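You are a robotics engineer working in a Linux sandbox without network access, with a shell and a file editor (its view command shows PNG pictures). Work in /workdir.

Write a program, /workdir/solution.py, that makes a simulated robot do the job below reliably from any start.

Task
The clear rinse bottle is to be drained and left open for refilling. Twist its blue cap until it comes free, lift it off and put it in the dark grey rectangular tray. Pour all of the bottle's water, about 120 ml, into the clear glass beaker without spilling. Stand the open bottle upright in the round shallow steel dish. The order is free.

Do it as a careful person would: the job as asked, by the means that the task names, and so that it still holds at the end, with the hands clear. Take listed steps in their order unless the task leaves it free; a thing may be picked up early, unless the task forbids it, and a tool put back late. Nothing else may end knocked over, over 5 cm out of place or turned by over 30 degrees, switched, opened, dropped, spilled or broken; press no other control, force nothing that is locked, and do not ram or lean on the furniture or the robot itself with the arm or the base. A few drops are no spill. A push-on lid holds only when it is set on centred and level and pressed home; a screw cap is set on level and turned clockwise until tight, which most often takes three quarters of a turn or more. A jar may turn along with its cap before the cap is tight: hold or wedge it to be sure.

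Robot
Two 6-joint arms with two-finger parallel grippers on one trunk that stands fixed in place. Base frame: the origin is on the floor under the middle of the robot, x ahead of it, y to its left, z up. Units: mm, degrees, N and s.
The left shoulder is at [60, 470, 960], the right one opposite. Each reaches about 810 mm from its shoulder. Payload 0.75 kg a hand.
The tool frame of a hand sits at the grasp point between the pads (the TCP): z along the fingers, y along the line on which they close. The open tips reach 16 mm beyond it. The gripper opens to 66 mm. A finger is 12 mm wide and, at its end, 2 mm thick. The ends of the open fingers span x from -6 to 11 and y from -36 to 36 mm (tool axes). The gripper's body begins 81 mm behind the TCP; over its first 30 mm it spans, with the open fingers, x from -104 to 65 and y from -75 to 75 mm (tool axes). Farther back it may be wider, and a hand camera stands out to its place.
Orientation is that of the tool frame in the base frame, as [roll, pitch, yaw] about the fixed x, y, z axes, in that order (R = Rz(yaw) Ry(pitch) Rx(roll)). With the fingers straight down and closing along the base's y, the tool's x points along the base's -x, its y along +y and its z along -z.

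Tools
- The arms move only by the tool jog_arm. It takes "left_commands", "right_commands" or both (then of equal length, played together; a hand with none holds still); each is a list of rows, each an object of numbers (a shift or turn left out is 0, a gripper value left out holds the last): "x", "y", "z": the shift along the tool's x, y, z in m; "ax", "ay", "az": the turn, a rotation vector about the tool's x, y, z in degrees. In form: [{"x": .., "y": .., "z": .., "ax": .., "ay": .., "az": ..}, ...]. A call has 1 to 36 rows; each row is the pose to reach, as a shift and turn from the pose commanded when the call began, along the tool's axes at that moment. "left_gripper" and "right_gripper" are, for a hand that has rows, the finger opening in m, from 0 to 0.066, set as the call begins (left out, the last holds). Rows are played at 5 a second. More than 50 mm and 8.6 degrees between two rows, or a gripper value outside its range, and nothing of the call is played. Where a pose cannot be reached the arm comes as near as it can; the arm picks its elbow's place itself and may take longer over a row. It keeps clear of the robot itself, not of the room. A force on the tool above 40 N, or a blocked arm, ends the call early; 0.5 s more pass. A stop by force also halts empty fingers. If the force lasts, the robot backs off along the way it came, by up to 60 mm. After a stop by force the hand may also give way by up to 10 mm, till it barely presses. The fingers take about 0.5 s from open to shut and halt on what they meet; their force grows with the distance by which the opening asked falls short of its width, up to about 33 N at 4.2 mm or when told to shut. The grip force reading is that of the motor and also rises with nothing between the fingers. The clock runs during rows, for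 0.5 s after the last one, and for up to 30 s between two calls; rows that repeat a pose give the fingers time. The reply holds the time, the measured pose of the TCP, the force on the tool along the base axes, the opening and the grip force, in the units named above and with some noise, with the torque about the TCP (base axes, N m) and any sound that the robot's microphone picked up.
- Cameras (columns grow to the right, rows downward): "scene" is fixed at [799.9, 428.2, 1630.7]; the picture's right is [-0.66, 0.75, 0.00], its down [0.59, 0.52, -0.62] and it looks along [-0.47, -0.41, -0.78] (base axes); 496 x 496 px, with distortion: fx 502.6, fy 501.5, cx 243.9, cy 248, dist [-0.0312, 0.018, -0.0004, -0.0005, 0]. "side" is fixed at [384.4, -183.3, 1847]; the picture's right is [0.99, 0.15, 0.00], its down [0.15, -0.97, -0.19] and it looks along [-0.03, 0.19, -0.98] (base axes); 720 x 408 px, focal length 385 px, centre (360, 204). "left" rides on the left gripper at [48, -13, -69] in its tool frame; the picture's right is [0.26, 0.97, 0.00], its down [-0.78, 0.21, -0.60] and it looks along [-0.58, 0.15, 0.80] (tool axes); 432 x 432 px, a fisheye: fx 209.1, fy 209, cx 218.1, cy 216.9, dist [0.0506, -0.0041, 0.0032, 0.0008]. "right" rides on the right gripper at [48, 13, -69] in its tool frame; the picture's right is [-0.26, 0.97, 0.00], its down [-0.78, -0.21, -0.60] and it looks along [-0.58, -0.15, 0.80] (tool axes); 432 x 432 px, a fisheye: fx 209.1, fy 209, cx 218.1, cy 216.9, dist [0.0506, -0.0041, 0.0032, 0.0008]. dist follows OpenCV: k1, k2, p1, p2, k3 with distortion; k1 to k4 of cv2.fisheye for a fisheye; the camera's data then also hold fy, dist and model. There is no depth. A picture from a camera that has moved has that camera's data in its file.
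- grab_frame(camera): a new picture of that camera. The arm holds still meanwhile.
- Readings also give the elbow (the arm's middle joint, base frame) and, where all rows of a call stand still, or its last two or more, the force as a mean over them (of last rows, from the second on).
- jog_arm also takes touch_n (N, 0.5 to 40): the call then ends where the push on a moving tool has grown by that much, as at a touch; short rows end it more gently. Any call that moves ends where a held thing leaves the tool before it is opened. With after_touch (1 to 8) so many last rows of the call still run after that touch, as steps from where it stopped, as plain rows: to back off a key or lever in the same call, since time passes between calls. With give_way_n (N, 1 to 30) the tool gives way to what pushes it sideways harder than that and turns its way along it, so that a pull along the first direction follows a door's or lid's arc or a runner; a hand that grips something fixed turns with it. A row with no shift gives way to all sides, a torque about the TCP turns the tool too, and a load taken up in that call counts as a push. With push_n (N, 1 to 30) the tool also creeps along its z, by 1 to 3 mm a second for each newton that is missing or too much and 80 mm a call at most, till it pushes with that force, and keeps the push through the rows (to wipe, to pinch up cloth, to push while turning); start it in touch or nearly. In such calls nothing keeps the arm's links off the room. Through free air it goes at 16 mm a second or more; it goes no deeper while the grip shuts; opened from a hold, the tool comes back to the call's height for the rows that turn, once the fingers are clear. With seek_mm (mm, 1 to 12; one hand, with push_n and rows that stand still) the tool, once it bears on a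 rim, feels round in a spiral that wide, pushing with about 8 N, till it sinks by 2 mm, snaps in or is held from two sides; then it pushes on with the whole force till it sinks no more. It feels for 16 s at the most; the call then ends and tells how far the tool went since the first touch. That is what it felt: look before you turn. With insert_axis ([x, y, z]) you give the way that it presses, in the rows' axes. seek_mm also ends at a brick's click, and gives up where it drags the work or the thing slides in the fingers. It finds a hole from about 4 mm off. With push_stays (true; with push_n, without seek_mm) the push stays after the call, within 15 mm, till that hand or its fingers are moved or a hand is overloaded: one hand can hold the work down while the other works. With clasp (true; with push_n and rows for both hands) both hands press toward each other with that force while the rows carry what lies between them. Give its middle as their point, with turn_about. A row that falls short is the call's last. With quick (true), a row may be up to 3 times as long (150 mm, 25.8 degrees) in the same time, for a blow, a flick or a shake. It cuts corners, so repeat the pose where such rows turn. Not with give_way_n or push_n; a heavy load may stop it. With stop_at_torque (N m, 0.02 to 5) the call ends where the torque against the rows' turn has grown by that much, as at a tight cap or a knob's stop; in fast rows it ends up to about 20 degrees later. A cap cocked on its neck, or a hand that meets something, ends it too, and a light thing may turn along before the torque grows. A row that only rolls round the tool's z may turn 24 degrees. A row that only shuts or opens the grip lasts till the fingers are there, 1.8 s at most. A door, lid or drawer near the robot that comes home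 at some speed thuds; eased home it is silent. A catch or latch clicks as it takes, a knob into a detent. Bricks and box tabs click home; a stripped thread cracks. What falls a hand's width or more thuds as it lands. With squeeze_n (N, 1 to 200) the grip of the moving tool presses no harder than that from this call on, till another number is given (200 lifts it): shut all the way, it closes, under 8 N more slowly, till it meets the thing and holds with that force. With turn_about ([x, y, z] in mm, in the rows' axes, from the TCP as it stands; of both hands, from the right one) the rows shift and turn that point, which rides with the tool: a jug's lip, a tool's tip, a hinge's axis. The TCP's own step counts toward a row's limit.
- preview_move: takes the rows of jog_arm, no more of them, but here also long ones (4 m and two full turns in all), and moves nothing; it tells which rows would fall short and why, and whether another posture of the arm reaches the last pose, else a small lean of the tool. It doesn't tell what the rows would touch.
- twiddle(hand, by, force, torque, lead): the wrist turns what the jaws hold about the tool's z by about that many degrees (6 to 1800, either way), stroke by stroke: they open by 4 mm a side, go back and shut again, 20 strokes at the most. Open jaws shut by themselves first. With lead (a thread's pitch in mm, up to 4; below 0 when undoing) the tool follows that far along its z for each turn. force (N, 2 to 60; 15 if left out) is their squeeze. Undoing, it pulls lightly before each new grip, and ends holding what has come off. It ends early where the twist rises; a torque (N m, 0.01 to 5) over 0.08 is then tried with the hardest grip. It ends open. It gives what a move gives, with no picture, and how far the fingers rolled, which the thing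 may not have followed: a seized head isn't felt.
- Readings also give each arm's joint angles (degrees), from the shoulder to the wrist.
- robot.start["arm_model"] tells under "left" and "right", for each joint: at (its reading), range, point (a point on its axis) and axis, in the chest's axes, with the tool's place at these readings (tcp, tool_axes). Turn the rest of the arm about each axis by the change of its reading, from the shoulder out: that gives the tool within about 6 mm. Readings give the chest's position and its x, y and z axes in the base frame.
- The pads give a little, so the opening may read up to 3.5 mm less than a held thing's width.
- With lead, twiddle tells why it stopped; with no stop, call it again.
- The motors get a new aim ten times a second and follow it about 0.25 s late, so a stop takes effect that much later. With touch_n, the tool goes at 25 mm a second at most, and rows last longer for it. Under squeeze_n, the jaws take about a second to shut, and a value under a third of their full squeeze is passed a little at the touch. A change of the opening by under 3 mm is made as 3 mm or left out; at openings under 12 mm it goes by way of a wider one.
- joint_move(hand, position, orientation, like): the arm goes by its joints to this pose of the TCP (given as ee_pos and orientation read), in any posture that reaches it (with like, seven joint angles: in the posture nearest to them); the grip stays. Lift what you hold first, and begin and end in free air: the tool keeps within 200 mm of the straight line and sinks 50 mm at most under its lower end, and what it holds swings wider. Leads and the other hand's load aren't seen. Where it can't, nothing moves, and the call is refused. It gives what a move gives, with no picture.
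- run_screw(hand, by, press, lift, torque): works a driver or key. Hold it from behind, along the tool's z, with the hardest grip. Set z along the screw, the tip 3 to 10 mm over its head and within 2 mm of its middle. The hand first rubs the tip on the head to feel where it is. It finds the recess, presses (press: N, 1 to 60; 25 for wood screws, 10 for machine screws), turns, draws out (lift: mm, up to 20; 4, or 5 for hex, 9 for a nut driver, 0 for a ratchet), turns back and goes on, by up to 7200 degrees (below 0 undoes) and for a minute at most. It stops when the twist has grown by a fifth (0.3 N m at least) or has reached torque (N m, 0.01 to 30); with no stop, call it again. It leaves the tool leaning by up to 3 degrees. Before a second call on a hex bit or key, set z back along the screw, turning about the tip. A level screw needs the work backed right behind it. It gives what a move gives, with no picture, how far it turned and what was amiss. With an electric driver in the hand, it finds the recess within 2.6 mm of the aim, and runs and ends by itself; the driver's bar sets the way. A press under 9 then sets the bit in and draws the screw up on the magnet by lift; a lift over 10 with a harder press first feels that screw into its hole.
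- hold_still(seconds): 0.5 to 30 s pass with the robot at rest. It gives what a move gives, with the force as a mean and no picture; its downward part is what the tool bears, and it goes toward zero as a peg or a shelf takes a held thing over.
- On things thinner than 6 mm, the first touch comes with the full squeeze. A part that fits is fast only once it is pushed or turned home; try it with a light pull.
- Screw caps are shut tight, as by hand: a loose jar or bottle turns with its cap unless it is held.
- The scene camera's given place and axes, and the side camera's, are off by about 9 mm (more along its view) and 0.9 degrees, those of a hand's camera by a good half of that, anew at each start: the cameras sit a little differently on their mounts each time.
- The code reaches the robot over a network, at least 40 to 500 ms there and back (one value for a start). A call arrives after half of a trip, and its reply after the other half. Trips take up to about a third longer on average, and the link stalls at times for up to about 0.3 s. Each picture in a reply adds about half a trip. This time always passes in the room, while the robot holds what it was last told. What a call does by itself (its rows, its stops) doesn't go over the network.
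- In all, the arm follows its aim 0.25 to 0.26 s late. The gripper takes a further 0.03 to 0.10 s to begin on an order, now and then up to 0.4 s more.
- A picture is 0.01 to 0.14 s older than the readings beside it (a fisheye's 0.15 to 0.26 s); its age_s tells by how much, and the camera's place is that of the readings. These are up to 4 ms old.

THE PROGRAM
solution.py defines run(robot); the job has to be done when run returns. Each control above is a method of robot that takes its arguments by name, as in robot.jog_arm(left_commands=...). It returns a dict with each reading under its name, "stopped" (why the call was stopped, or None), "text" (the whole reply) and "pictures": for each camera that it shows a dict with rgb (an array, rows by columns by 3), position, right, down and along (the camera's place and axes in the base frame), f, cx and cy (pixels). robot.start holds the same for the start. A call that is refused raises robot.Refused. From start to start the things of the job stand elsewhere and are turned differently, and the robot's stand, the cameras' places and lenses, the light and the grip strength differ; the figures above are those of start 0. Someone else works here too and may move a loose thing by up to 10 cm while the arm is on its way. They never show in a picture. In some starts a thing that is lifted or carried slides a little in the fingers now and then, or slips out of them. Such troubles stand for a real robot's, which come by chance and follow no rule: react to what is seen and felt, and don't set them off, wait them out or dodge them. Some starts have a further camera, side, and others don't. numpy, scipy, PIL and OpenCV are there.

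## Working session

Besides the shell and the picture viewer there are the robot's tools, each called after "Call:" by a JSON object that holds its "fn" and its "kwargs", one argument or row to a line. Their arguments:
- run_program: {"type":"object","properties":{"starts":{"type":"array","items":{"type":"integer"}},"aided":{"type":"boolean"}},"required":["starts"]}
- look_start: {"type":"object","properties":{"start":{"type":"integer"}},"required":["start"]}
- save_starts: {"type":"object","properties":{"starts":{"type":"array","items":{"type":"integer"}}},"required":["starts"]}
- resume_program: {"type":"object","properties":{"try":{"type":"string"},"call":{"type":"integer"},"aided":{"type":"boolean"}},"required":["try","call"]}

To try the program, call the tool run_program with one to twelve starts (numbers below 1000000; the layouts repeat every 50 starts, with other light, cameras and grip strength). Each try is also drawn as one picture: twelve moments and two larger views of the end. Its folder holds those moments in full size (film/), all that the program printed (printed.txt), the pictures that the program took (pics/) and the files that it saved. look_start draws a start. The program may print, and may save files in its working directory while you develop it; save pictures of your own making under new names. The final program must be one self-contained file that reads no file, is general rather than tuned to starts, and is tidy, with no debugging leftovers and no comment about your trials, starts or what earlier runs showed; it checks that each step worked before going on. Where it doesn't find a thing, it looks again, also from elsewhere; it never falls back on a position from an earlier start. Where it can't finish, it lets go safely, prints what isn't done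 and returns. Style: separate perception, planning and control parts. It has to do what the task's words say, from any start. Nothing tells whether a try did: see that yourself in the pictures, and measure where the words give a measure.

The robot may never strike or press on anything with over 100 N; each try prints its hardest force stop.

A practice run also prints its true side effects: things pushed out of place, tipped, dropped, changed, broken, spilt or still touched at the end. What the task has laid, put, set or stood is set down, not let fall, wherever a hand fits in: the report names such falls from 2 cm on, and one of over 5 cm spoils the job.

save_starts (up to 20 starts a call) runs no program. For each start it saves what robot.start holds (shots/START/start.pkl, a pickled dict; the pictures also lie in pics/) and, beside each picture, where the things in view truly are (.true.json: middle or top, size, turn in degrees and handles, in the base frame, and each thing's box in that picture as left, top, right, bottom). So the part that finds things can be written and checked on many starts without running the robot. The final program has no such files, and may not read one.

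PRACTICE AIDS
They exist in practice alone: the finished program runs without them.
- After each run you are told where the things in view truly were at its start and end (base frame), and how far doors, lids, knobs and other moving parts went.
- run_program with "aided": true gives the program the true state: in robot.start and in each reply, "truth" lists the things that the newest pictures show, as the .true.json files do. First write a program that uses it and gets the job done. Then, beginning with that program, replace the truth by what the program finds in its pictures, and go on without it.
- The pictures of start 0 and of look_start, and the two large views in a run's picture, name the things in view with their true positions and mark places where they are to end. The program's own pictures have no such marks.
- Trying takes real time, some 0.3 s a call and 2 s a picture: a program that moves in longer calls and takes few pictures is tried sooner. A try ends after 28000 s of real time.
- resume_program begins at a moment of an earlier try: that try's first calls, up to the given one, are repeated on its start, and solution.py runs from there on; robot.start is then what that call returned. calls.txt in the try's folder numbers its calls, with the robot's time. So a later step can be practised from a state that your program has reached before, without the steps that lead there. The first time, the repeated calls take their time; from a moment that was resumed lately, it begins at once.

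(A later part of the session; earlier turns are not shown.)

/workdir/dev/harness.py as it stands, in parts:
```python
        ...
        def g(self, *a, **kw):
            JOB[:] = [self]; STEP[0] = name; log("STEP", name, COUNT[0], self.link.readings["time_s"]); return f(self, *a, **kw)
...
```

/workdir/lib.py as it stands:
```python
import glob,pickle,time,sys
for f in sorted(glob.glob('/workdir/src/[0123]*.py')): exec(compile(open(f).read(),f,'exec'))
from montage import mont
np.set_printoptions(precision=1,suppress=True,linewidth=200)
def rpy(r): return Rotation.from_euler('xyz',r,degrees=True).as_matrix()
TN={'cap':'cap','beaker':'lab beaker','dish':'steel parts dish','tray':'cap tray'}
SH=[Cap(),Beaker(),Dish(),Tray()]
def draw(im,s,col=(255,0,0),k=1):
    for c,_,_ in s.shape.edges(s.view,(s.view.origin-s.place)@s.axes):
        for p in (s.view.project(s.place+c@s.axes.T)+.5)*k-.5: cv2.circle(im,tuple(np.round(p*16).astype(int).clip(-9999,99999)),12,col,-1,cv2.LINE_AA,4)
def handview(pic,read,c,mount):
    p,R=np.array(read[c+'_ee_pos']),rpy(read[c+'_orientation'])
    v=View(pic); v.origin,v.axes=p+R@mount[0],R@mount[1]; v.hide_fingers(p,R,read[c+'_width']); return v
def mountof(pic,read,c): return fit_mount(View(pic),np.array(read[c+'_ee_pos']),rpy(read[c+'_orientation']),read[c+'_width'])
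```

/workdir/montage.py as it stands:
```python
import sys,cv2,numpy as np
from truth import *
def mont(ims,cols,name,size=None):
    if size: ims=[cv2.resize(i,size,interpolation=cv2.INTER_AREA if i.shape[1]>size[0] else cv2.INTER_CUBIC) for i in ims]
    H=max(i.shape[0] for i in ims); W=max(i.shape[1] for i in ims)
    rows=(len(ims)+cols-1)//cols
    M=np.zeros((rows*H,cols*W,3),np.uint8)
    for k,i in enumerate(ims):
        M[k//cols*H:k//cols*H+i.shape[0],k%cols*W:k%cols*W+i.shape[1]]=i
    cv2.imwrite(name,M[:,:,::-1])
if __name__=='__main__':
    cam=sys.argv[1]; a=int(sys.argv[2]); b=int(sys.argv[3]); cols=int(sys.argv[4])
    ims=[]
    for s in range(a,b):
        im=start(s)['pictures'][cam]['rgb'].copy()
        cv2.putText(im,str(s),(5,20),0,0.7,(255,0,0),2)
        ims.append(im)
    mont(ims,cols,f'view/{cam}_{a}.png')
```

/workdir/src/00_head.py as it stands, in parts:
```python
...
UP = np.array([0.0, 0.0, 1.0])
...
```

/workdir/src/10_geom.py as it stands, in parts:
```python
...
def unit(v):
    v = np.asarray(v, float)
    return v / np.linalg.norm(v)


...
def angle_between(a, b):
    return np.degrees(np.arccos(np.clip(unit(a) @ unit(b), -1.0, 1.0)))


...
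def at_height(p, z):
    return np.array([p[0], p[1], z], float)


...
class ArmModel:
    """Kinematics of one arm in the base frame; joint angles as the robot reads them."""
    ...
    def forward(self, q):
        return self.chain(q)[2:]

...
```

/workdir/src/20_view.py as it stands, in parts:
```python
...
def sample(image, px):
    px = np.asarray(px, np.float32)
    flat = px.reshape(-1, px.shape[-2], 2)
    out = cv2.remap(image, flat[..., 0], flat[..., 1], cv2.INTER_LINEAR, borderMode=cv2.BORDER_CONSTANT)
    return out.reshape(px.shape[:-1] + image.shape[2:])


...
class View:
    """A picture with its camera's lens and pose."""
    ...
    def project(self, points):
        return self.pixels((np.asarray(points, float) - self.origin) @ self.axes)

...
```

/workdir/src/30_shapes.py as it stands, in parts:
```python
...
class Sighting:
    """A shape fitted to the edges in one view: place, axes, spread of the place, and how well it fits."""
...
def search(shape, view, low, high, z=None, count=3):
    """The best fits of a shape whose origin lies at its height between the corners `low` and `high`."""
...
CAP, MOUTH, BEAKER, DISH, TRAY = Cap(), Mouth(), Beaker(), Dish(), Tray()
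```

Call:
{"fn": "run_program", "kwargs": {
  "starts": [3,6,7,10,11,12,13,14,15,16,17,18],
  "aided": true
}}

```text
start 3: the program ran to its end; ended at 8 s after 5 calls; force stops 0; side effects: none; picture: runs/015_start3/film.png
truly, at the start (base frame, mm): lab bottle middle [415.0, 86.0, 848.0], turned -10.0 degrees; cap middle [415.0, 86.0, 909.0], turned -10.0 degrees; cap tray top [381.0, -330.0, 784.0], turned -78.0 degrees; lab beaker middle [509.0, -79.0, 827.0], turned -174.0 degrees; nut dish top [340.0, 291.0, 794.0], turned 173.0 degrees; steel parts dish middle [340.0, 291.0, 801.0], turned 173.0 degrees; cap tray middle [381.0, -330.0, 792.0], turned -78.0 degrees; felt wiping block middle [590.0, 240.0, 789.0], turned -80.0 degrees
truly, at the end (base frame, mm): lab bottle middle [415.0, 86.0, 848.0], turned -10.0 degrees; cap middle [415.0, 86.0, 909.0], turned -10.0 degrees; cap tray top [381.0, -330.0, 784.0], turned -78.0 degrees; lab beaker middle [509.0, -79.0, 827.0], turned -174.0 degrees; nut dish top [340.0, 291.0, 794.0], turned 173.0 degrees; steel parts dish middle [340.0, 291.0, 801.0], turned 173.0 degrees; cap tray middle [381.0, -330.0, 792.0], turned -78.0 degrees; suspension bush middle [600.0, 360.0, 800.0], turned -90.0 degrees; nut driver middle [580.0, -250.0, 795.0], turned -82.0 degrees; felt wiping block middle [590.0, 240.0, 789.0], turned -80.0 degrees; suspension bush middle [600.0, 425.0, 800.0], turned -90.0 degrees; suspension bush middle [600.0, 490.0, 800.0], turned -90.0 degrees; barcode scanner middle [610.0, -519.0, 798.0], turned -90.0 degrees; left bench drawer middle [429.0, 350.0, 673.0], slid to 0.0 (shut 0.0, open 340.0); torch middle [710.0, -250.0, 802.0], turned -96.0 degrees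; right bench drawer middle [429.0, -250.0, 673.0], slid to 0.0 (shut 0.0, open 340.0)
truly, parts that move: right bench drawer slides from 0 (shut) to 340 (open) mm: 0 at the start, 0 to 0 on the way, 0 at the end; left bench drawer slides from 0 (shut) to 340 (open) mm: 0 at the start, 0 to 0 on the way, 0 at the end
y", line 728, in posture
    raise Trouble(f"the {self.name} arm cannot reach {np.round(p)}")
<run_path>.Trouble: the left arm cannot reach [ 385.   70. 1100.]

start 6: the program ran to its end; ended at 8 s after 5 calls; force stops 0; side effects: none; picture: runs/015_start6/film.png
truly, at the start (base frame, mm): lab bottle middle [482.0, 15.0, 848.0], turned 168.0 degrees; cap middle [482.0, 15.0, 909.0], turned 168.0 degrees; cap tray top [388.0, -373.0, 784.0], turned -139.0 degrees; lab beaker middle [448.0, -103.0, 827.0], turned 67.0 degrees; nut dish top [361.0, 244.0, 794.0], turned 117.0 degrees; steel parts dish middle [361.0, 244.0, 801.0], turned 117.0 degrees; cap tray middle [388.0, -373.0, 792.0], turned -139.0 degrees; nut driver middle [580.0, -250.0, 795.0], turned -82.0 degrees
truly, at the end (base frame, mm): lab bottle middle [482.0, 15.0, 848.0], turned 168.0 degrees; cap middle [482.0, 15.0, 909.0], turned 168.0 degrees; cap tray top [388.0, -373.0, 784.0], turned -139.0 degrees; lab beaker middle [448.0, -103.0, 827.0], turned 67.0 degrees; nut dish top [361.0, 244.0, 794.0], turned 117.0 degrees; steel parts dish middle [361.0, 244.0, 801.0], turned 117.0 degrees; cap tray middle [388.0, -373.0, 792.0], turned -139.0 degrees; nut driver middle [580.0, -250.0, 795.0], turned -82.0 degrees; suspension bush middle [600.0, 360.0, 800.0], turned -90.0 degrees; felt wiping block middle [590.0, 240.0, 789.0], turned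 -80.0 degrees; suspension bush middle [600.0, 425.0, 800.0], turned -90.0 degrees; suspension bush middle [600.0, 490.0, 800.0], turned -90.0 degrees; scan button middle [610.0, -545.0, 819.0], slid to -0.0 (shut 0.0, open 3.0); barcode scanner middle [610.0, -520.0, 798.0], turned -90.0 degrees; left bench drawer middle [429.0, 350.0, 673.0], slid to 0.0 (shut 0.0, open 340.0); torch middle [710.0, -250.0, 802.0], turned -96.0 degrees
truly, parts that move: scan button slides from 0 (shut) to 3 (open) mm: -0 at the start, -0 to -0 on the way, -0 at the end; right bench drawer slides from 0 (shut) to 340 (open) mm: 0 at the start, 0 to 0 on the way, 0 at the end; left bench drawer slides from 0 (shut) to 340 (open) mm: 0 at the start, 0 to 0 on the way, 0 at the end
y", line 728, in posture
    raise Trouble(f"the {self.name} arm cannot reach {np.round(p)}")
<run_path>.Trouble: the left arm cannot reach [ 385.   70. 1100.]

start 7: the program ran to its end; ended at 11 s after 5 calls; force stops 0; side effects: none; picture: runs/015_start7/film.png
truly, at the start (base frame, mm): lab bottle middle [500.0, 105.0, 848.0], turned -46.0 degrees; cap middle [500.0, 105.0, 909.0], turned -46.0 degrees; cap tray top [416.0, -256.0, 784.0], turned 96.0 degrees; lab beaker middle [334.0, -55.0, 827.0], turned -27.0 degrees; nut dish top [409.0, 295.0, 794.0], turned 58.0 degrees; cap tray middle [416.0, -256.0, 792.0], turned 96.0 degrees; emergency stop button middle [664.0, 875.0, 1060.0], slid to 0.0 (shut 0.0, open 8.0); reset button middle [682.0, 860.0, 1150.0], slid to -0.0 (shut 0.0, open 4.0); call switch middle [679.0, 930.0, 975.0], turned to 0.0 degrees (shut 0.0, open 90.0); recall button middle [682.0, 930.0, 1150.0], slid to -0.0 (shut 0.0, open 4.0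); nut driver middle [580.0, -250.0, 795.0], turned -82.0 degrees; index card middle [610.0, -30.0, 781.0], turned -87.0 degrees
truly, at the end (base frame, mm): lab bottle middle [500.0, 105.0, 848.0], turned -46.0 degrees; cap middle [500.0, 105.0, 909.0], turned -46.0 degrees; cap tray top [416.0, -256.0, 784.0], turned 96.0 degrees; lab beaker middle [334.0, -55.0, 827.0], turned -27.0 degrees; nut dish top [409.0, 295.0, 794.0], turned 58.0 degrees; steel parts dish middle [409.0, 295.0, 801.0], turned 58.0 degrees; cap tray middle [416.0, -256.0, 792.0], turned 96.0 degrees; nut driver middle [580.0, -250.0, 795.0], turned -82.0 degrees; suspension bush middle [600.0, 360.0, 800.0], turned -90.0 degrees; felt wiping block middle [590.0, 240.0, 789.0], turned -80.0 degrees; suspension bush middle [600.0, 425.0, 800.0], turned -90.0 degrees; scan button middle [610.0, -545.0, 819.0], slid to -0.0 (shut 0.0, open 3.0); suspension bush middle [600.0, 490.0, 800.0], turned -90.0 degrees; barcode scanner middle [610.0, -520.0, 798.0], turned -90.0 degrees; right bench drawer middle [429.0, -250.0, 673.0], slid to 0.0 (shut 0.0, open 340.0); torch middle [710.0, -250.0, 802.0], turned -96.0 degrees
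truly, parts that move: emergency stop button slides from 0 (shut) to 8 (open) mm: 0 at the start, 0 to 0 on the way, 0 at the end; reset button slides from 0 (shut) to 4 (open) mm: -0 at the start, -0 to -0 on the way, -0 at the end; call switch turns from 0 (shut) to 90 (open) degrees: 0 at the start, 0 to 0 on the way, 0 at the end; recall button slides from 0 (shut) to 4 (open) mm: -0 at the start, -0 to -0 on the way, -0 at the end; scan button slides from 0 (shut) to 3 (open) mm: -0 at the start, -0 to -0 on the way, -0 at the end; right bench drawer slides from 0 (shut) to 340 (open) mm: 0 at the start, 0 to 0 on the way, 0 at the end
y", line 728, in posture
    raise Trouble(f"the {self.name} arm cannot reach {np.round(p)}")
<run_path>.Trouble: the left arm cannot reach [ 385.   70. 1100.]

start 10: the program ran to its end; ended at 10 s after 5 calls; force stops 0; side effects: none; picture: runs/015_start10/film.png
truly, at the start (base frame, mm): lab bottle middle [413.0, 32.0, 848.0], turned -138.0 degrees; cap middle [413.0, 32.0, 909.0], turned -138.0 degrees; cap tray top [485.0, -351.0, 784.0], turned -89.0 degrees; lab beaker middle [420.0, -172.0, 827.0], turned -70.0 degrees; nut dish top [405.0, 231.0, 794.0], turned 165.0 degrees; steel parts dish middle [405.0, 231.0, 801.0], turned 165.0 degrees; cap tray middle [485.0, -351.0, 792.0], turned -89.0 degrees
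truly, at the end (base frame, mm): lab bottle middle [413.0, 32.0, 848.0], turned -138.0 degrees; cap middle [413.0, 32.0, 909.0], turned -138.0 degrees; cap tray top [485.0, -351.0, 784.0], turned -89.0 degrees; lab beaker middle [420.0, -172.0, 827.0], turned -70.0 degrees; nut dish top [405.0, 231.0, 794.0], turned 165.0 degrees; steel parts dish middle [405.0, 231.0, 801.0], turned 165.0 degrees; cap tray middle [485.0, -351.0, 792.0], turned -89.0 degrees; nut driver middle [630.0, -250.0, 795.0], turned -82.0 degrees; suspension bush middle [650.0, 360.0, 800.0], turned -90.0 degrees; felt wiping block middle [640.0, 240.0, 789.0], turned -80.0 degrees; suspension bush middle [650.0, 425.0, 800.0], turned -90.0 degrees; suspension bush middle [650.0, 490.0, 800.0], turned -90.0 degrees; left bench drawer middle [479.0, 350.0, 673.0], slid to 0.0 (shut 0.0, open 340.0); right bench drawer middle [479.0, -250.0, 673.0], slid to 0.0 (shut 0.0, open 340.0); scan button middle [660.0, -545.0, 819.0], slid to -0.0 (shut 0.0, open 3.0); barcode scanner middle [660.0, -519.0, 798.0], turned -90.0 degrees
truly, parts that move: right bench drawer slides from 0 (shut) to 340 (open) mm: 0 at the start, 0 to 0 on the way, 0 at the end; left bench drawer slides from 0 (shut) to 340 (open) mm: 0 at the start, 0 to 0 on the way, 0 at the end; scan button slides from 0 (shut) to 3 (open) mm: -0 at the start, -0 to -0 on the way, -0 at the end
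y", line 728, in posture
    raise Trouble(f"the {self.name} arm cannot reach {np.round(p)}")
<run_path>.Trouble: the left arm cannot reach [ 385.   70. 1100.]

start 11: the program ran to its end; ended at 8 s after 5 calls; force stops 0; side effects: none; picture: runs/015_start11/film.png
truly, at the start (base frame, mm): lab bottle middle [316.0, 31.0, 848.0], turned -51.0 degrees; cap middle [316.0, 31.0, 909.0], turned -51.0 degrees; cap tray top [309.0, -367.0, 784.0], turned 123.0 degrees; lab beaker middle [395.0, -169.0, 827.0], turned -67.0 degrees; nut dish top [356.0, 246.0, 794.0], turned -94.0 degrees; steel parts dish middle [356.0, 246.0, 801.0], turned -94.0 degrees; cap tray middle [309.0, -367.0, 792.0], turned 123.0 degrees; felt wiping block middle [540.0, 190.0, 789.0], turned -80.0 degrees; index card middle [560.0, -80.0, 781.0], turned -87.0 degrees; nut driver middle [530.0, -300.0, 795.0], turned -82.0 degrees
truly, at the end (base frame, mm): lab bottle middle [316.0, 31.0, 848.0], turned -51.0 degrees; cap middle [316.0, 31.0, 909.0], turned -51.0 degrees; cap tray top [309.0, -367.0, 784.0], turned 123.0 degrees; lab beaker middle [395.0, -169.0, 827.0], turned -67.0 degrees; nut dish top [356.0, 246.0, 794.0], turned -94.0 degrees; steel parts dish middle [356.0, 246.0, 801.0], turned -94.0 degrees; cap tray middle [309.0, -367.0, 792.0], turned 123.0 degrees; nut driver middle [530.0, -300.0, 795.0], turned -82.0 degrees; suspension bush middle [550.0, 310.0, 800.0], turned -90.0 degrees; suspension bush middle [550.0, 375.0, 800.0], turned -90.0 degrees; felt wiping block middle [540.0, 190.0, 789.0], turned -80.0 degrees; suspension bush middle [550.0, 440.0, 800.0], turned -90.0 degrees; torch middle [660.0, -300.0, 802.0], turned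 -96.0 degrees; scan button middle [560.0, -595.0, 819.0], slid to -0.0 (shut 0.0, open 3.0); press lever middle [722.0, 555.0, 1139.0], turned to -0.0 degrees (shut 0.0, open 110.0); parts scale tare button middle [694.0, 305.0, 799.0], slid to -0.0 (shut 0.0, open 2.0)
truly, parts that move: scan button slides from 0 (shut) to 3 (open) mm: -0 at the start, -0 to -0 on the way, -0 at the end; right bench drawer slides from 0 (shut) to 340 (open) mm: 0 at the start, 0 to 0 on the way, 0 at the end; parts scale tare button slides from 0 (shut) to 2 (open) mm: -0 at the start, -0 to -0 on the way, -0 at the end; left bench drawer slides from 0 (shut) to 340 (open) mm: 0 at the start, 0 to 0 on the way, 0 at the end; press lever turns from 0 (shut) to 110 (open) degrees: -0 at the start, -0 to -0 on the way, -0 at the end
y", line 728, in posture
    raise Trouble(f"the {self.name} arm cannot reach {np.round(p)}")
<run_path>.Trouble: the left arm cannot reach [ 385.   70. 1100.]

start 12: the program ran to its end; ended at 12 s after 7 calls; force stops 0; side effects: none; picture: runs/015_start12/film.png
truly, at the start (base frame, mm): lab bottle middle [373.0, 116.0, 848.0], turned 129.0 degrees; cap middle [373.0, 116.0, 909.0], turned 129.0 degrees; cap tray top [443.0, -282.0, 784.0], turned -90.0 degrees; lab beaker middle [355.0, -110.0, 827.0], turned -18.0 degrees; nut dish top [428.0, 374.0, 794.0], turned -135.0 degrees; steel parts dish middle [428.0, 374.0, 801.0], turned -135.0 degrees; cap tray middle [443.0, -282.0, 792.0], turned -90.0 degrees; felt wiping block middle [590.0, 240.0, 789.0], turned -80.0 degrees
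truly, at the end (base frame, mm): lab bottle middle [373.0, 116.0, 848.0], turned 129.0 degrees; cap middle [373.0, 116.0, 909.0], turned 129.0 degrees; cap tray top [443.0, -282.0, 784.0], turned -90.0 degrees; lab beaker middle [355.0, -110.0, 827.0], turned -18.0 degrees; nut dish top [428.0, 374.0, 794.0], turned -135.0 degrees; steel parts dish middle [428.0, 374.0, 801.0], turned -135.0 degrees; cap tray middle [443.0, -282.0, 792.0], turned -90.0 degrees; suspension bush middle [600.0, 360.0, 800.0], turned -90.0 degrees; nut driver middle [580.0, -250.0, 795.0], turned -82.0 degrees; felt wiping block middle [590.0, 240.0, 789.0], turned -80.0 degrees; suspension bush middle [600.0, 425.0, 800.0], turned -90.0 degrees; suspension bush middle [600.0, 490.0, 800.0], turned -90.0 degrees; barcode scanner middle [610.0, -520.0, 798.0], turned -90.0 degrees; left bench drawer middle [429.0, 350.0, 673.0], slid to 0.0 (shut 0.0, open 340.0); torch middle [710.0, -250.0, 802.0], turned -96.0 degrees; right bench drawer middle [429.0, -250.0, 673.0], slid to 0.0 (shut 0.0, open 340.0)
truly, parts that move: scan button slides from 0 (shut) to 3 (open) mm: -0 at the start, -0 to -0 on the way, -0 at the end; right bench drawer slides from 0 (shut) to 340 (open) mm: 0 at the start, 0 to 0 on the way, 0 at the end; left bench drawer slides from 0 (shut) to 340 (open) mm: 0 at the start, 0 to 0 on the way, 0 at the end
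y", line 728, in posture
    raise Trouble(f"the {self.name} arm cannot reach {np.round(p)}")
<run_path>.Trouble: the left arm cannot reach [ 385.   70. 1100.]

start 13: the program ran to its end; ended at 8 s after 5 calls; force stops 0; side effects: none; picture: runs/015_start13/film.png
truly, at the start (base frame, mm): lab bottle middle [382.0, 103.0, 848.0], turned -119.0 degrees; cap middle [382.0, 103.0, 909.0], turned -119.0 degrees; cap tray top [328.0, -382.0, 784.0], turned 88.0 degrees; lab beaker middle [395.0, -22.0, 827.0], turned -45.0 degrees; nut dish top [310.0, 270.0, 794.0], turned -100.0 degrees; steel parts dish middle [310.0, 270.0, 801.0], turned -100.0 degrees; cap tray middle [328.0, -382.0, 792.0], turned 88.0 degrees; nut driver middle [530.0, -250.0, 795.0], turned -82.0 degrees; index card middle [560.0, -30.0, 781.0], turned -87.0 degrees; felt wiping block middle [540.0, 240.0, 789.0], turned -80.0 degrees; right bench drawer middle [379.0, -250.0, 673.0], slid to 0.0 (shut 0.0, open 340.0)
truly, at the end (base frame, mm): lab bottle middle [382.0, 103.0, 848.0], turned -119.0 degrees; cap middle [382.0, 103.0, 909.0], turned -119.0 degrees; cap tray top [328.0, -382.0, 784.0], turned 88.0 degrees; lab beaker middle [395.0, -22.0, 827.0], turned -45.0 degrees; nut dish top [310.0, 270.0, 794.0], turned -100.0 degrees; steel parts dish middle [310.0, 270.0, 801.0], turned -100.0 degrees; cap tray middle [328.0, -382.0, 792.0], turned 88.0 degrees; suspension bush middle [550.0, 360.0, 800.0], turned -90.0 degrees; nut driver middle [530.0, -250.0, 795.0], turned -82.0 degrees; felt wiping block middle [540.0, 240.0, 789.0], turned -80.0 degrees; suspension bush middle [550.0, 425.0, 800.0], turned -90.0 degrees; suspension bush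 middle [550.0, 490.0, 800.0], turned -90.0 degrees; scan button middle [560.0, -545.0, 819.0], slid to -0.0 (shut 0.0, open 3.0); barcode scanner middle [560.0, -520.0, 798.0], turned -90.0 degrees; torch middle [660.0, -250.0, 802.0], turned -96.0 degrees; left bench drawer middle [379.0, 350.0, 673.0], slid to 0.0 (shut 0.0, open 340.0)
truly, parts that move: right bench drawer slides from 0 (shut) to 340 (open) mm: 0 at the start, 0 to 0 on the way, 0 at the end; scan button slides from 0 (shut) to 3 (open) mm: -0 at the start, -0 to -0 on the way, -0 at the end; parts scale tare button slides from 0 (shut) to 2 (open) mm: -0 at the start, -0 to -0 on the way, -0 at the end; left bench drawer slides from 0 (shut) to 340 (open) mm: 0 at the start, 0 to 0 on the way, 0 at the end
y", line 728, in posture
    raise Trouble(f"the {self.name} arm cannot reach {np.round(p)}")
<run_path>.Trouble: the left arm cannot reach [ 385.   70. 1100.]

start 14: the program ran to its end; ended at 8 s after 5 calls; force stops 0; side effects: none; picture: runs/015_start14/film.png
truly, at the start (base frame, mm): lab bottle middle [513.0, 10.0, 848.0], turned 14.0 degrees; cap middle [513.0, 10.0, 909.0], turned 14.0 degrees; cap tray top [369.0, -324.0, 784.0], turned -121.0 degrees; lab beaker middle [426.0, -129.0, 827.0], turned 98.0 degrees; nut dish top [400.0, 331.0, 794.0], turned 70.0 degrees; cap tray middle [369.0, -324.0, 792.0], turned -121.0 degrees; steel parts dish middle [400.0, 331.0, 801.0], turned 70.0 degrees; nut driver middle [580.0, -250.0, 795.0], turned -82.0 degrees; right bench drawer middle [429.0, -250.0, 673.0], slid to 0.0 (shut 0.0, open 340.0); index card middle [610.0, -30.0, 781.0], turned -87.0 degrees
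truly, at the end (base frame, mm): lab bottle middle [513.0, 10.0, 848.0], turned 14.0 degrees; cap middle [513.0, 10.0, 909.0], turned 14.0 degrees; cap tray top [369.0, -324.0, 784.0], turned -121.0 degrees; lab beaker middle [426.0, -129.0, 827.0], turned 98.0 degrees; nut dish top [400.0, 331.0, 794.0], turned 70.0 degrees; steel parts dish middle [400.0, 331.0, 801.0], turned 70.0 degrees; cap tray middle [369.0, -324.0, 792.0], turned -121.0 degrees; nut driver middle [580.0, -250.0, 795.0], turned -82.0 degrees; suspension bush middle [600.0, 360.0, 800.0], turned -90.0 degrees; felt wiping block middle [590.0, 240.0, 789.0], turned -80.0 degrees; suspension bush middle [600.0, 425.0, 800.0], turned -90.0 degrees; suspension bush middle [600.0, 490.0, 800.0], turned -90.0 degrees; scan button middle [610.0, -545.0, 819.0], slid to -0.0 (shut 0.0, open 3.0); barcode scanner middle [610.0, -519.0, 798.0], turned -90.0 degrees; right bench drawer middle [429.0, -250.0, 673.0], slid to 0.0 (shut 0.0, open 340.0); torch middle [710.0, -250.0, 802.0], turned -96.0 degrees
truly, parts that move: right bench drawer slides from 0 (shut) to 340 (open) mm: 0 at the start, 0 to 0 on the way, 0 at the end; scan button slides from 0 (shut) to 3 (open) mm: -0 at the start, -0 to -0 on the way, -0 at the end; left bench drawer slides from 0 (shut) to 340 (open) mm: 0 at the start, 0 to 0 on the way, 0 at the end
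y", line 728, in posture
    raise Trouble(f"the {self.name} arm cannot reach {np.round(p)}")
<run_path>.Trouble: the left arm cannot reach [ 385.   70. 1100.]

start 15: the program ran to its end; ended at 17 s after 9 calls; force stops 0; side effects: none; picture: runs/015_start15/film.png
truly, at the start (base frame, mm): lab bottle middle [357.0, 102.0, 848.0], turned -81.0 degrees; cap middle [357.0, 102.0, 909.0], turned -81.0 degrees; cap tray top [390.0, -251.0, 784.0], turned -163.0 degrees; lab beaker middle [397.0, -46.0, 827.0], turned 127.0 degrees; nut dish top [388.0, 395.0, 794.0], turned 147.0 degrees; steel parts dish middle [388.0, 395.0, 801.0], turned 147.0 degrees; felt wiping block middle [590.0, 240.0, 789.0], turned -80.0 degrees; suspension bush middle [600.0, 360.0, 800.0], turned -90.0 degrees; cap tray middle [390.0, -251.0, 792.0], turned -163.0 degrees; suspension bush middle [600.0, 425.0, 800.0], turned -90.0 degrees; suspension bush middle [600.0, 490.0, 800.0], turned -90.0 degrees; left bench drawer middle [429.0, 350.0, 673.0], slid to 0.0 (shut 0.0, open 340.0); index card middle [610.0, -30.0, 781.0], turned -87.0 degrees
truly, at the end (base frame, mm): lab bottle middle [357.0, 102.0, 848.0], turned -81.0 degrees; cap middle [357.0, 102.0, 909.0], turned -81.0 degrees; cap tray top [390.0, -251.0, 784.0], turned -163.0 degrees; lab beaker middle [397.0, -46.0, 827.0], turned 127.0 degrees; nut dish top [388.0, 395.0, 794.0], turned 147.0 degrees; steel parts dish middle [388.0, 395.0, 801.0], turned 147.0 degrees; cap tray middle [390.0, -251.0, 792.0], turned -163.0 degrees; suspension bush middle [600.0, 360.0, 800.0], turned -90.0 degrees; nut driver middle [580.0, -250.0, 795.0], turned -82.0 degrees; felt wiping block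 middle [590.0, 240.0, 789.0], turned -80.0 degrees; suspension bush middle [600.0, 425.0, 800.0], turned -90.0 degrees; suspension bush middle [600.0, 490.0, 800.0], turned -90.0 degrees; scan button middle [610.0, -545.0, 819.0], slid to -0.0 (shut 0.0, open 3.0); barcode scanner middle [610.0, -520.0, 798.0], turned -90.0 degrees; left bench drawer middle [429.0, 350.0, 673.0], slid to 0.0 (shut 0.0, open 340.0); torch middle [710.0, -250.0, 802.0], turned -96.0 degrees
truly, parts that move: left bench drawer slides from 0 (shut) to 340 (open) mm: 0 at the start, 0 to 0 on the way, 0 at the end; scan button slides from 0 (shut) to 3 (open) mm: -0 at the start, -0 to -0 on the way, -0 at the end
y", line 728, in posture
    raise Trouble(f"the {self.name} arm cannot reach {np.round(p)}")
<run_path>.Trouble: the left arm cannot reach [ 385.   70. 1100.]

start 16: the program ran to its end; ended at 7 s after 5 calls; force stops 0; side effects: none; picture: runs/015_start16/film.png
truly, at the start (base frame, mm): lab bottle middle [507.0, -30.0, 848.0], turned -75.0 degrees; cap middle [507.0, -30.0, 909.0], turned -75.0 degrees; cap tray top [366.0, -304.0, 784.0], turned -165.0 degrees; lab beaker middle [346.0, -114.0, 827.0], turned -38.0 degrees; nut dish top [426.0, 241.0, 794.0], turned -170.0 degrees; cap tray middle [366.0, -304.0, 792.0], turned -165.0 degrees; steel parts dish middle [426.0, 241.0, 801.0], turned -170.0 degrees
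truly, at the end (base frame, mm): lab bottle middle [507.0, -30.0, 848.0], turned -75.0 degrees; cap middle [507.0, -30.0, 909.0], turned -75.0 degrees; cap tray top [366.0, -304.0, 784.0], turned -165.0 degrees; lab beaker middle [346.0, -114.0, 827.0], turned -38.0 degrees; nut dish top [426.0, 241.0, 794.0], turned -170.0 degrees; steel parts dish middle [426.0, 241.0, 801.0], turned -170.0 degrees; cap tray middle [366.0, -304.0, 792.0], turned -165.0 degrees; nut driver middle [580.0, -300.0, 795.0], turned -82.0 degrees; suspension bush middle [600.0, 310.0, 800.0], turned -90.0 degrees; suspension bush middle [600.0, 375.0, 800.0], turned -90.0 degrees; felt wiping block middle [590.0, 190.0, 789.0], turned -80.0 degrees; suspension bush middle [600.0, 440.0, 800.0], turned -90.0 degrees; right bench drawer middle [429.0, -300.0, 673.0], slid to 0.0 (shut 0.0, open 340.0); torch middle [710.0, -300.0, 802.0], turned -96.0 degrees; left bench drawer middle [429.0, 300.0, 673.0], slid to 0.0 (shut 0.0, open 340.0); scan button middle [610.0, -595.0, 819.0], slid to -0.0 (shut 0.0, open 3.0)
truly, parts that move: right bench drawer slides from 0 (shut) to 340 (open) mm: 0 at the start, 0 to 0 on the way, 0 at the end; scan button slides from 0 (shut) to 3 (open) mm: -0 at the start, -0 to -0 on the way, -0 at the end; left bench drawer slides from 0 (shut) to 340 (open) mm: 0 at the start, 0 to 0 on the way, 0 at the end
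y", line 728, in posture
    raise Trouble(f"the {self.name} arm cannot reach {np.round(p)}")
<run_path>.Trouble: the left arm cannot reach [ 385.   70. 1100.]

start 17: the program ran to its end; ended at 3 s after 3 calls; force stops 0; side effects: none; picture: runs/015_start17/film.png
truly, at the start (base frame, mm): lab bottle middle [401.0, -4.0, 848.0], turned 136.0 degrees; cap middle [401.0, -4.0, 909.0], turned 136.0 degrees; cap tray top [441.0, -413.0, 784.0], turned 23.0 degrees; lab beaker middle [533.0, -54.0, 827.0], turned 156.0 degrees; nut dish top [393.0, 324.0, 794.0], turned -27.0 degrees; steel parts dish middle [393.0, 324.0, 801.0], turned -27.0 degrees; cap tray middle [441.0, -413.0, 792.0], turned 23.0 degrees; nut driver middle [630.0, -250.0, 795.0], turned -82.0 degrees
truly, at the end (base frame, mm): lab bottle middle [401.0, -4.0, 848.0], turned 136.0 degrees; cap middle [401.0, -4.0, 909.0], turned 136.0 degrees; cap tray top [441.0, -413.0, 784.0], turned 23.0 degrees; lab beaker middle [533.0, -54.0, 827.0], turned 156.0 degrees; nut dish top [393.0, 324.0, 794.0], turned -27.0 degrees; steel parts dish middle [393.0, 324.0, 801.0], turned -27.0 degrees; cap tray middle [441.0, -413.0, 792.0], turned 23.0 degrees; nut driver middle [630.0, -250.0, 795.0], turned -82.0 degrees; suspension bush middle [650.0, 360.0, 800.0], turned -90.0 degrees; felt wiping block middle [640.0, 240.0, 789.0], turned -80.0 degrees; suspension bush middle [650.0, 425.0, 800.0], turned -90.0 degrees; suspension bush middle [650.0, 490.0, 800.0], turned -90.0 degrees; left bench drawer middle [479.0, 350.0, 673.0], slid to 0.0 (shut 0.0, open 340.0); right bench drawer middle [479.0, -250.0, 673.0], slid to 0.0 (shut 0.0, open 340.0); scan button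 middle [660.0, -545.0, 819.0], slid to -0.0 (shut 0.0, open 3.0); barcode scanner middle [660.0, -520.0, 798.0], turned -90.0 degrees
truly, parts that move: right bench drawer slides from 0 (shut) to 340 (open) mm: 0 at the start, 0 to 0 on the way, 0 at the end; scan button slides from 0 (shut) to 3 (open) mm: -0 at the start, -0 to -0 on the way, -0 at the end; left bench drawer slides from 0 (shut) to 340 (open) mm: 0 at the start, 0 to 0 on the way, 0 at the end
y", line 728, in posture
    raise Trouble(f"the {self.name} arm cannot reach {np.round(p)}")
<run_path>.Trouble: the left arm cannot reach [ 385.   70. 1100.]

start 18: the program ran to its end; ended at 16 s after 9 calls; force stops 0; side effects: none; picture: runs/015_start18/film.png
truly, at the start (base frame, mm): lab bottle middle [418.0, -39.0, 848.0], turned 136.0 degrees; cap middle [418.0, -39.0, 909.0], turned 136.0 degrees; cap tray top [468.0, -445.0, 784.0], turned -111.0 degrees; lab beaker middle [407.0, -163.0, 827.0], turned 52.0 degrees; nut dish top [389.0, 114.0, 794.0], turned 92.0 degrees; steel parts dish middle [389.0, 114.0, 801.0], turned 92.0 degrees; cap tray middle [468.0, -445.0, 792.0], turned -111.0 degrees; nut driver middle [630.0, -300.0, 795.0], turned -82.0 degrees; right bench drawer middle [479.0, -300.0, 673.0], slid to 0.0 (shut 0.0, open 340.0)
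truly, at the end (base frame, mm): lab bottle middle [418.0, -39.0, 848.0], turned 136.0 degrees; cap middle [418.0, -39.0, 909.0], turned 136.0 degrees; cap tray top [468.0, -445.0, 784.0], turned -111.0 degrees; lab beaker middle [407.0, -163.0, 827.0], turned 52.0 degrees; nut dish top [389.0, 114.0, 794.0], turned 92.0 degrees; cap tray middle [468.0, -445.0, 792.0], turned -111.0 degrees; steel parts dish middle [389.0, 114.0, 801.0], turned 92.0 degrees; nut driver middle [630.0, -300.0, 795.0], turned -82.0 degrees; suspension bush middle [650.0, 310.0, 800.0], turned -90.0 degrees; suspension bush middle [650.0, 375.0, 800.0], turned -90.0 degrees; felt wiping block middle [640.0, 190.0, 789.0], turned -80.0 degrees; suspension bush middle [650.0, 440.0, 800.0], turned -90.0 degrees; left bench drawer middle [479.0, 300.0, 673.0], slid to 0.0 (shut 0.0, open 340.0); right bench drawer middle [479.0, -300.0, 673.0], slid to 0.0 (shut 0.0, open 340.0)
truly, parts that move: right bench drawer slides from 0 (shut) to 340 (open) mm: 0 at the start, 0 to 0 on the way, 0 at the end; left bench drawer slides from 0 (shut) to 340 (open) mm: 0 at the start, 0 to 0 on the way, 0 at the end
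y", line 728, in posture
    raise Trouble(f"the {self.name} arm cannot reach {np.round(p)}")
<run_path>.Trouble: the left arm cannot reach [ 385.   70. 1100.]
```

```bash
cd /workdir && cat > z.py <<'E'
from lib import *
ims=[]
for run in ['013_start5']+[f'014_start{i}' for i in (0,1,2,3,4,6,9,10)]:
    D=pickle.load(open(f'runs/{run}/shots.pkl','rb')); S=D['shots']; st=D['start']
    M=ArmModel(st['arm_model']['left'],np.array(st['chest position'],float)); eL=[s for s in S if s['cam']=='left' and s['step']=='take_bottle'][-1]['errors']
    C=[c for c in D['calls'] if c['step']=='take_bottle' and c['read']['left_width']<65][0]
    ax=UP@M.forward(np.array(C['read']['left_joint angles'])+eL[:7])[1]
    out=[]
    for s in [x for x in S if x['cam']=='right' and x['step']=='pour'][-4:-1]:
        v=View(s['pic']); v.origin,v.axes=s['origin'],s['axes']
        p,R=M.forward(np.array(s['read']['left_joint angles'])+eL[:7]); a=R@ax
        m=np.array(s['truth']['lab bottle']['centre'])+68*a; lip=m-18*unit(UP-a*a[2]); d=unit(at_height(a,0)); side=np.cross(UP,d)
        drop=np.arange(10,45,2.0)
        pts=lip-UP*drop[:,None,None,None]+side*(np.arange(-12,12.1,0.5)[None,:,None,None]+np.arange(-.3,.31,.1)[None,None,:,None]*(drop[:,None,None,None]-27))
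        b,mid,af=(sample(v.grey,v.project(pts+side*k)) for k in (-3,0,3))
        out.append((round(angle_between(a,UP)),round(float(np.median(mid-np.maximum(b,af),axis=0).max()),3)))
    s=S[-1]; v=View(s['pic']); v.origin,v.axes=s['origin'],s['axes']; c=at_height(s['truth']['lab bottle']['centre'],930)
    G=search(MOUTH,v,c-60,c+60,z=930) if 0 else [Sighting(MOUTH,v,c,np.eye(3))]
    print(run,out,s['cam'],[(g.place-c,round(g.quality,2)) for g in G],'bottle-dish',c[:2]-s['truth']['steel parts dish']['centre'][:2])
    x,y=(v.project(c)-[60,70]).astype(int).clip(0); k=3; im=cv2.resize(s['pic']['rgb'],None,fx=k,fy=k,interpolation=cv2.INTER_CUBIC); draw(im,G[0],k=k); ims.append(im[y*k:y*k+360,x*k:x*k+360])
mont(ims,5,'view/a.png')
E
python3 z.py
```

```text
013_start5 [(61, 0.005), (90, 0.078), (135, 0.003)] left [(array([-8.2, -0. ,  5.5]), np.float64(0.96))] bottle-dish [ 6. -2.]
014_start0 [(61, -0.001), (91, 0.036), (135, 0.01)] left [(array([ 1.6, -0. ,  2.8]), np.float64(0.92))] bottle-dish [7. 2.]
014_start1 [(61, 0.001), (91, 0.038), (135, 0.0)] left [(array([-5.7,  4.3,  3.9]), np.float64(0.98))] bottle-dish [5. 1.]
014_start2 [(60, -0.002), (90, 0.039), (135, 0.009)] left [(array([-4.2, -3.7,  1.3]), np.float64(0.99))] bottle-dish [ 6. -2.]
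014_start3 [(61, 0.008), (90, 0.037), (135, 0.003)] left [(array([-9.7,  5.4,  3.1]), np.float64(1.0))] bottle-dish [ 5. -4.]
014_start4 [(60, 0.001), (90, 0.053), (135, 0.001)] left [(array([-1.3,  1.8,  2.4]), np.float64(1.0))] bottle-dish [ 6. -3.]
014_start6 [(60, -0.001), (91, 0.041), (135, 0.002)] left [(array([-5.7,  3.6,  1.6]), np.float64(0.98))] bottle-dish [-1.  7.]
014_start9 [(61, 0.006), (91, 0.057), (135, 0.008)] left [(array([-5.4,  4.2,  4.2]), np.float64(0.98))] bottle-dish [-2.  5.]
014_start10 [(61, 0.003), (91, 0.002), (135, 0.006)] left [(array([2. , 0.4, 2. ]), np.float64(1.0))] bottle-dish [10. -4.]
```

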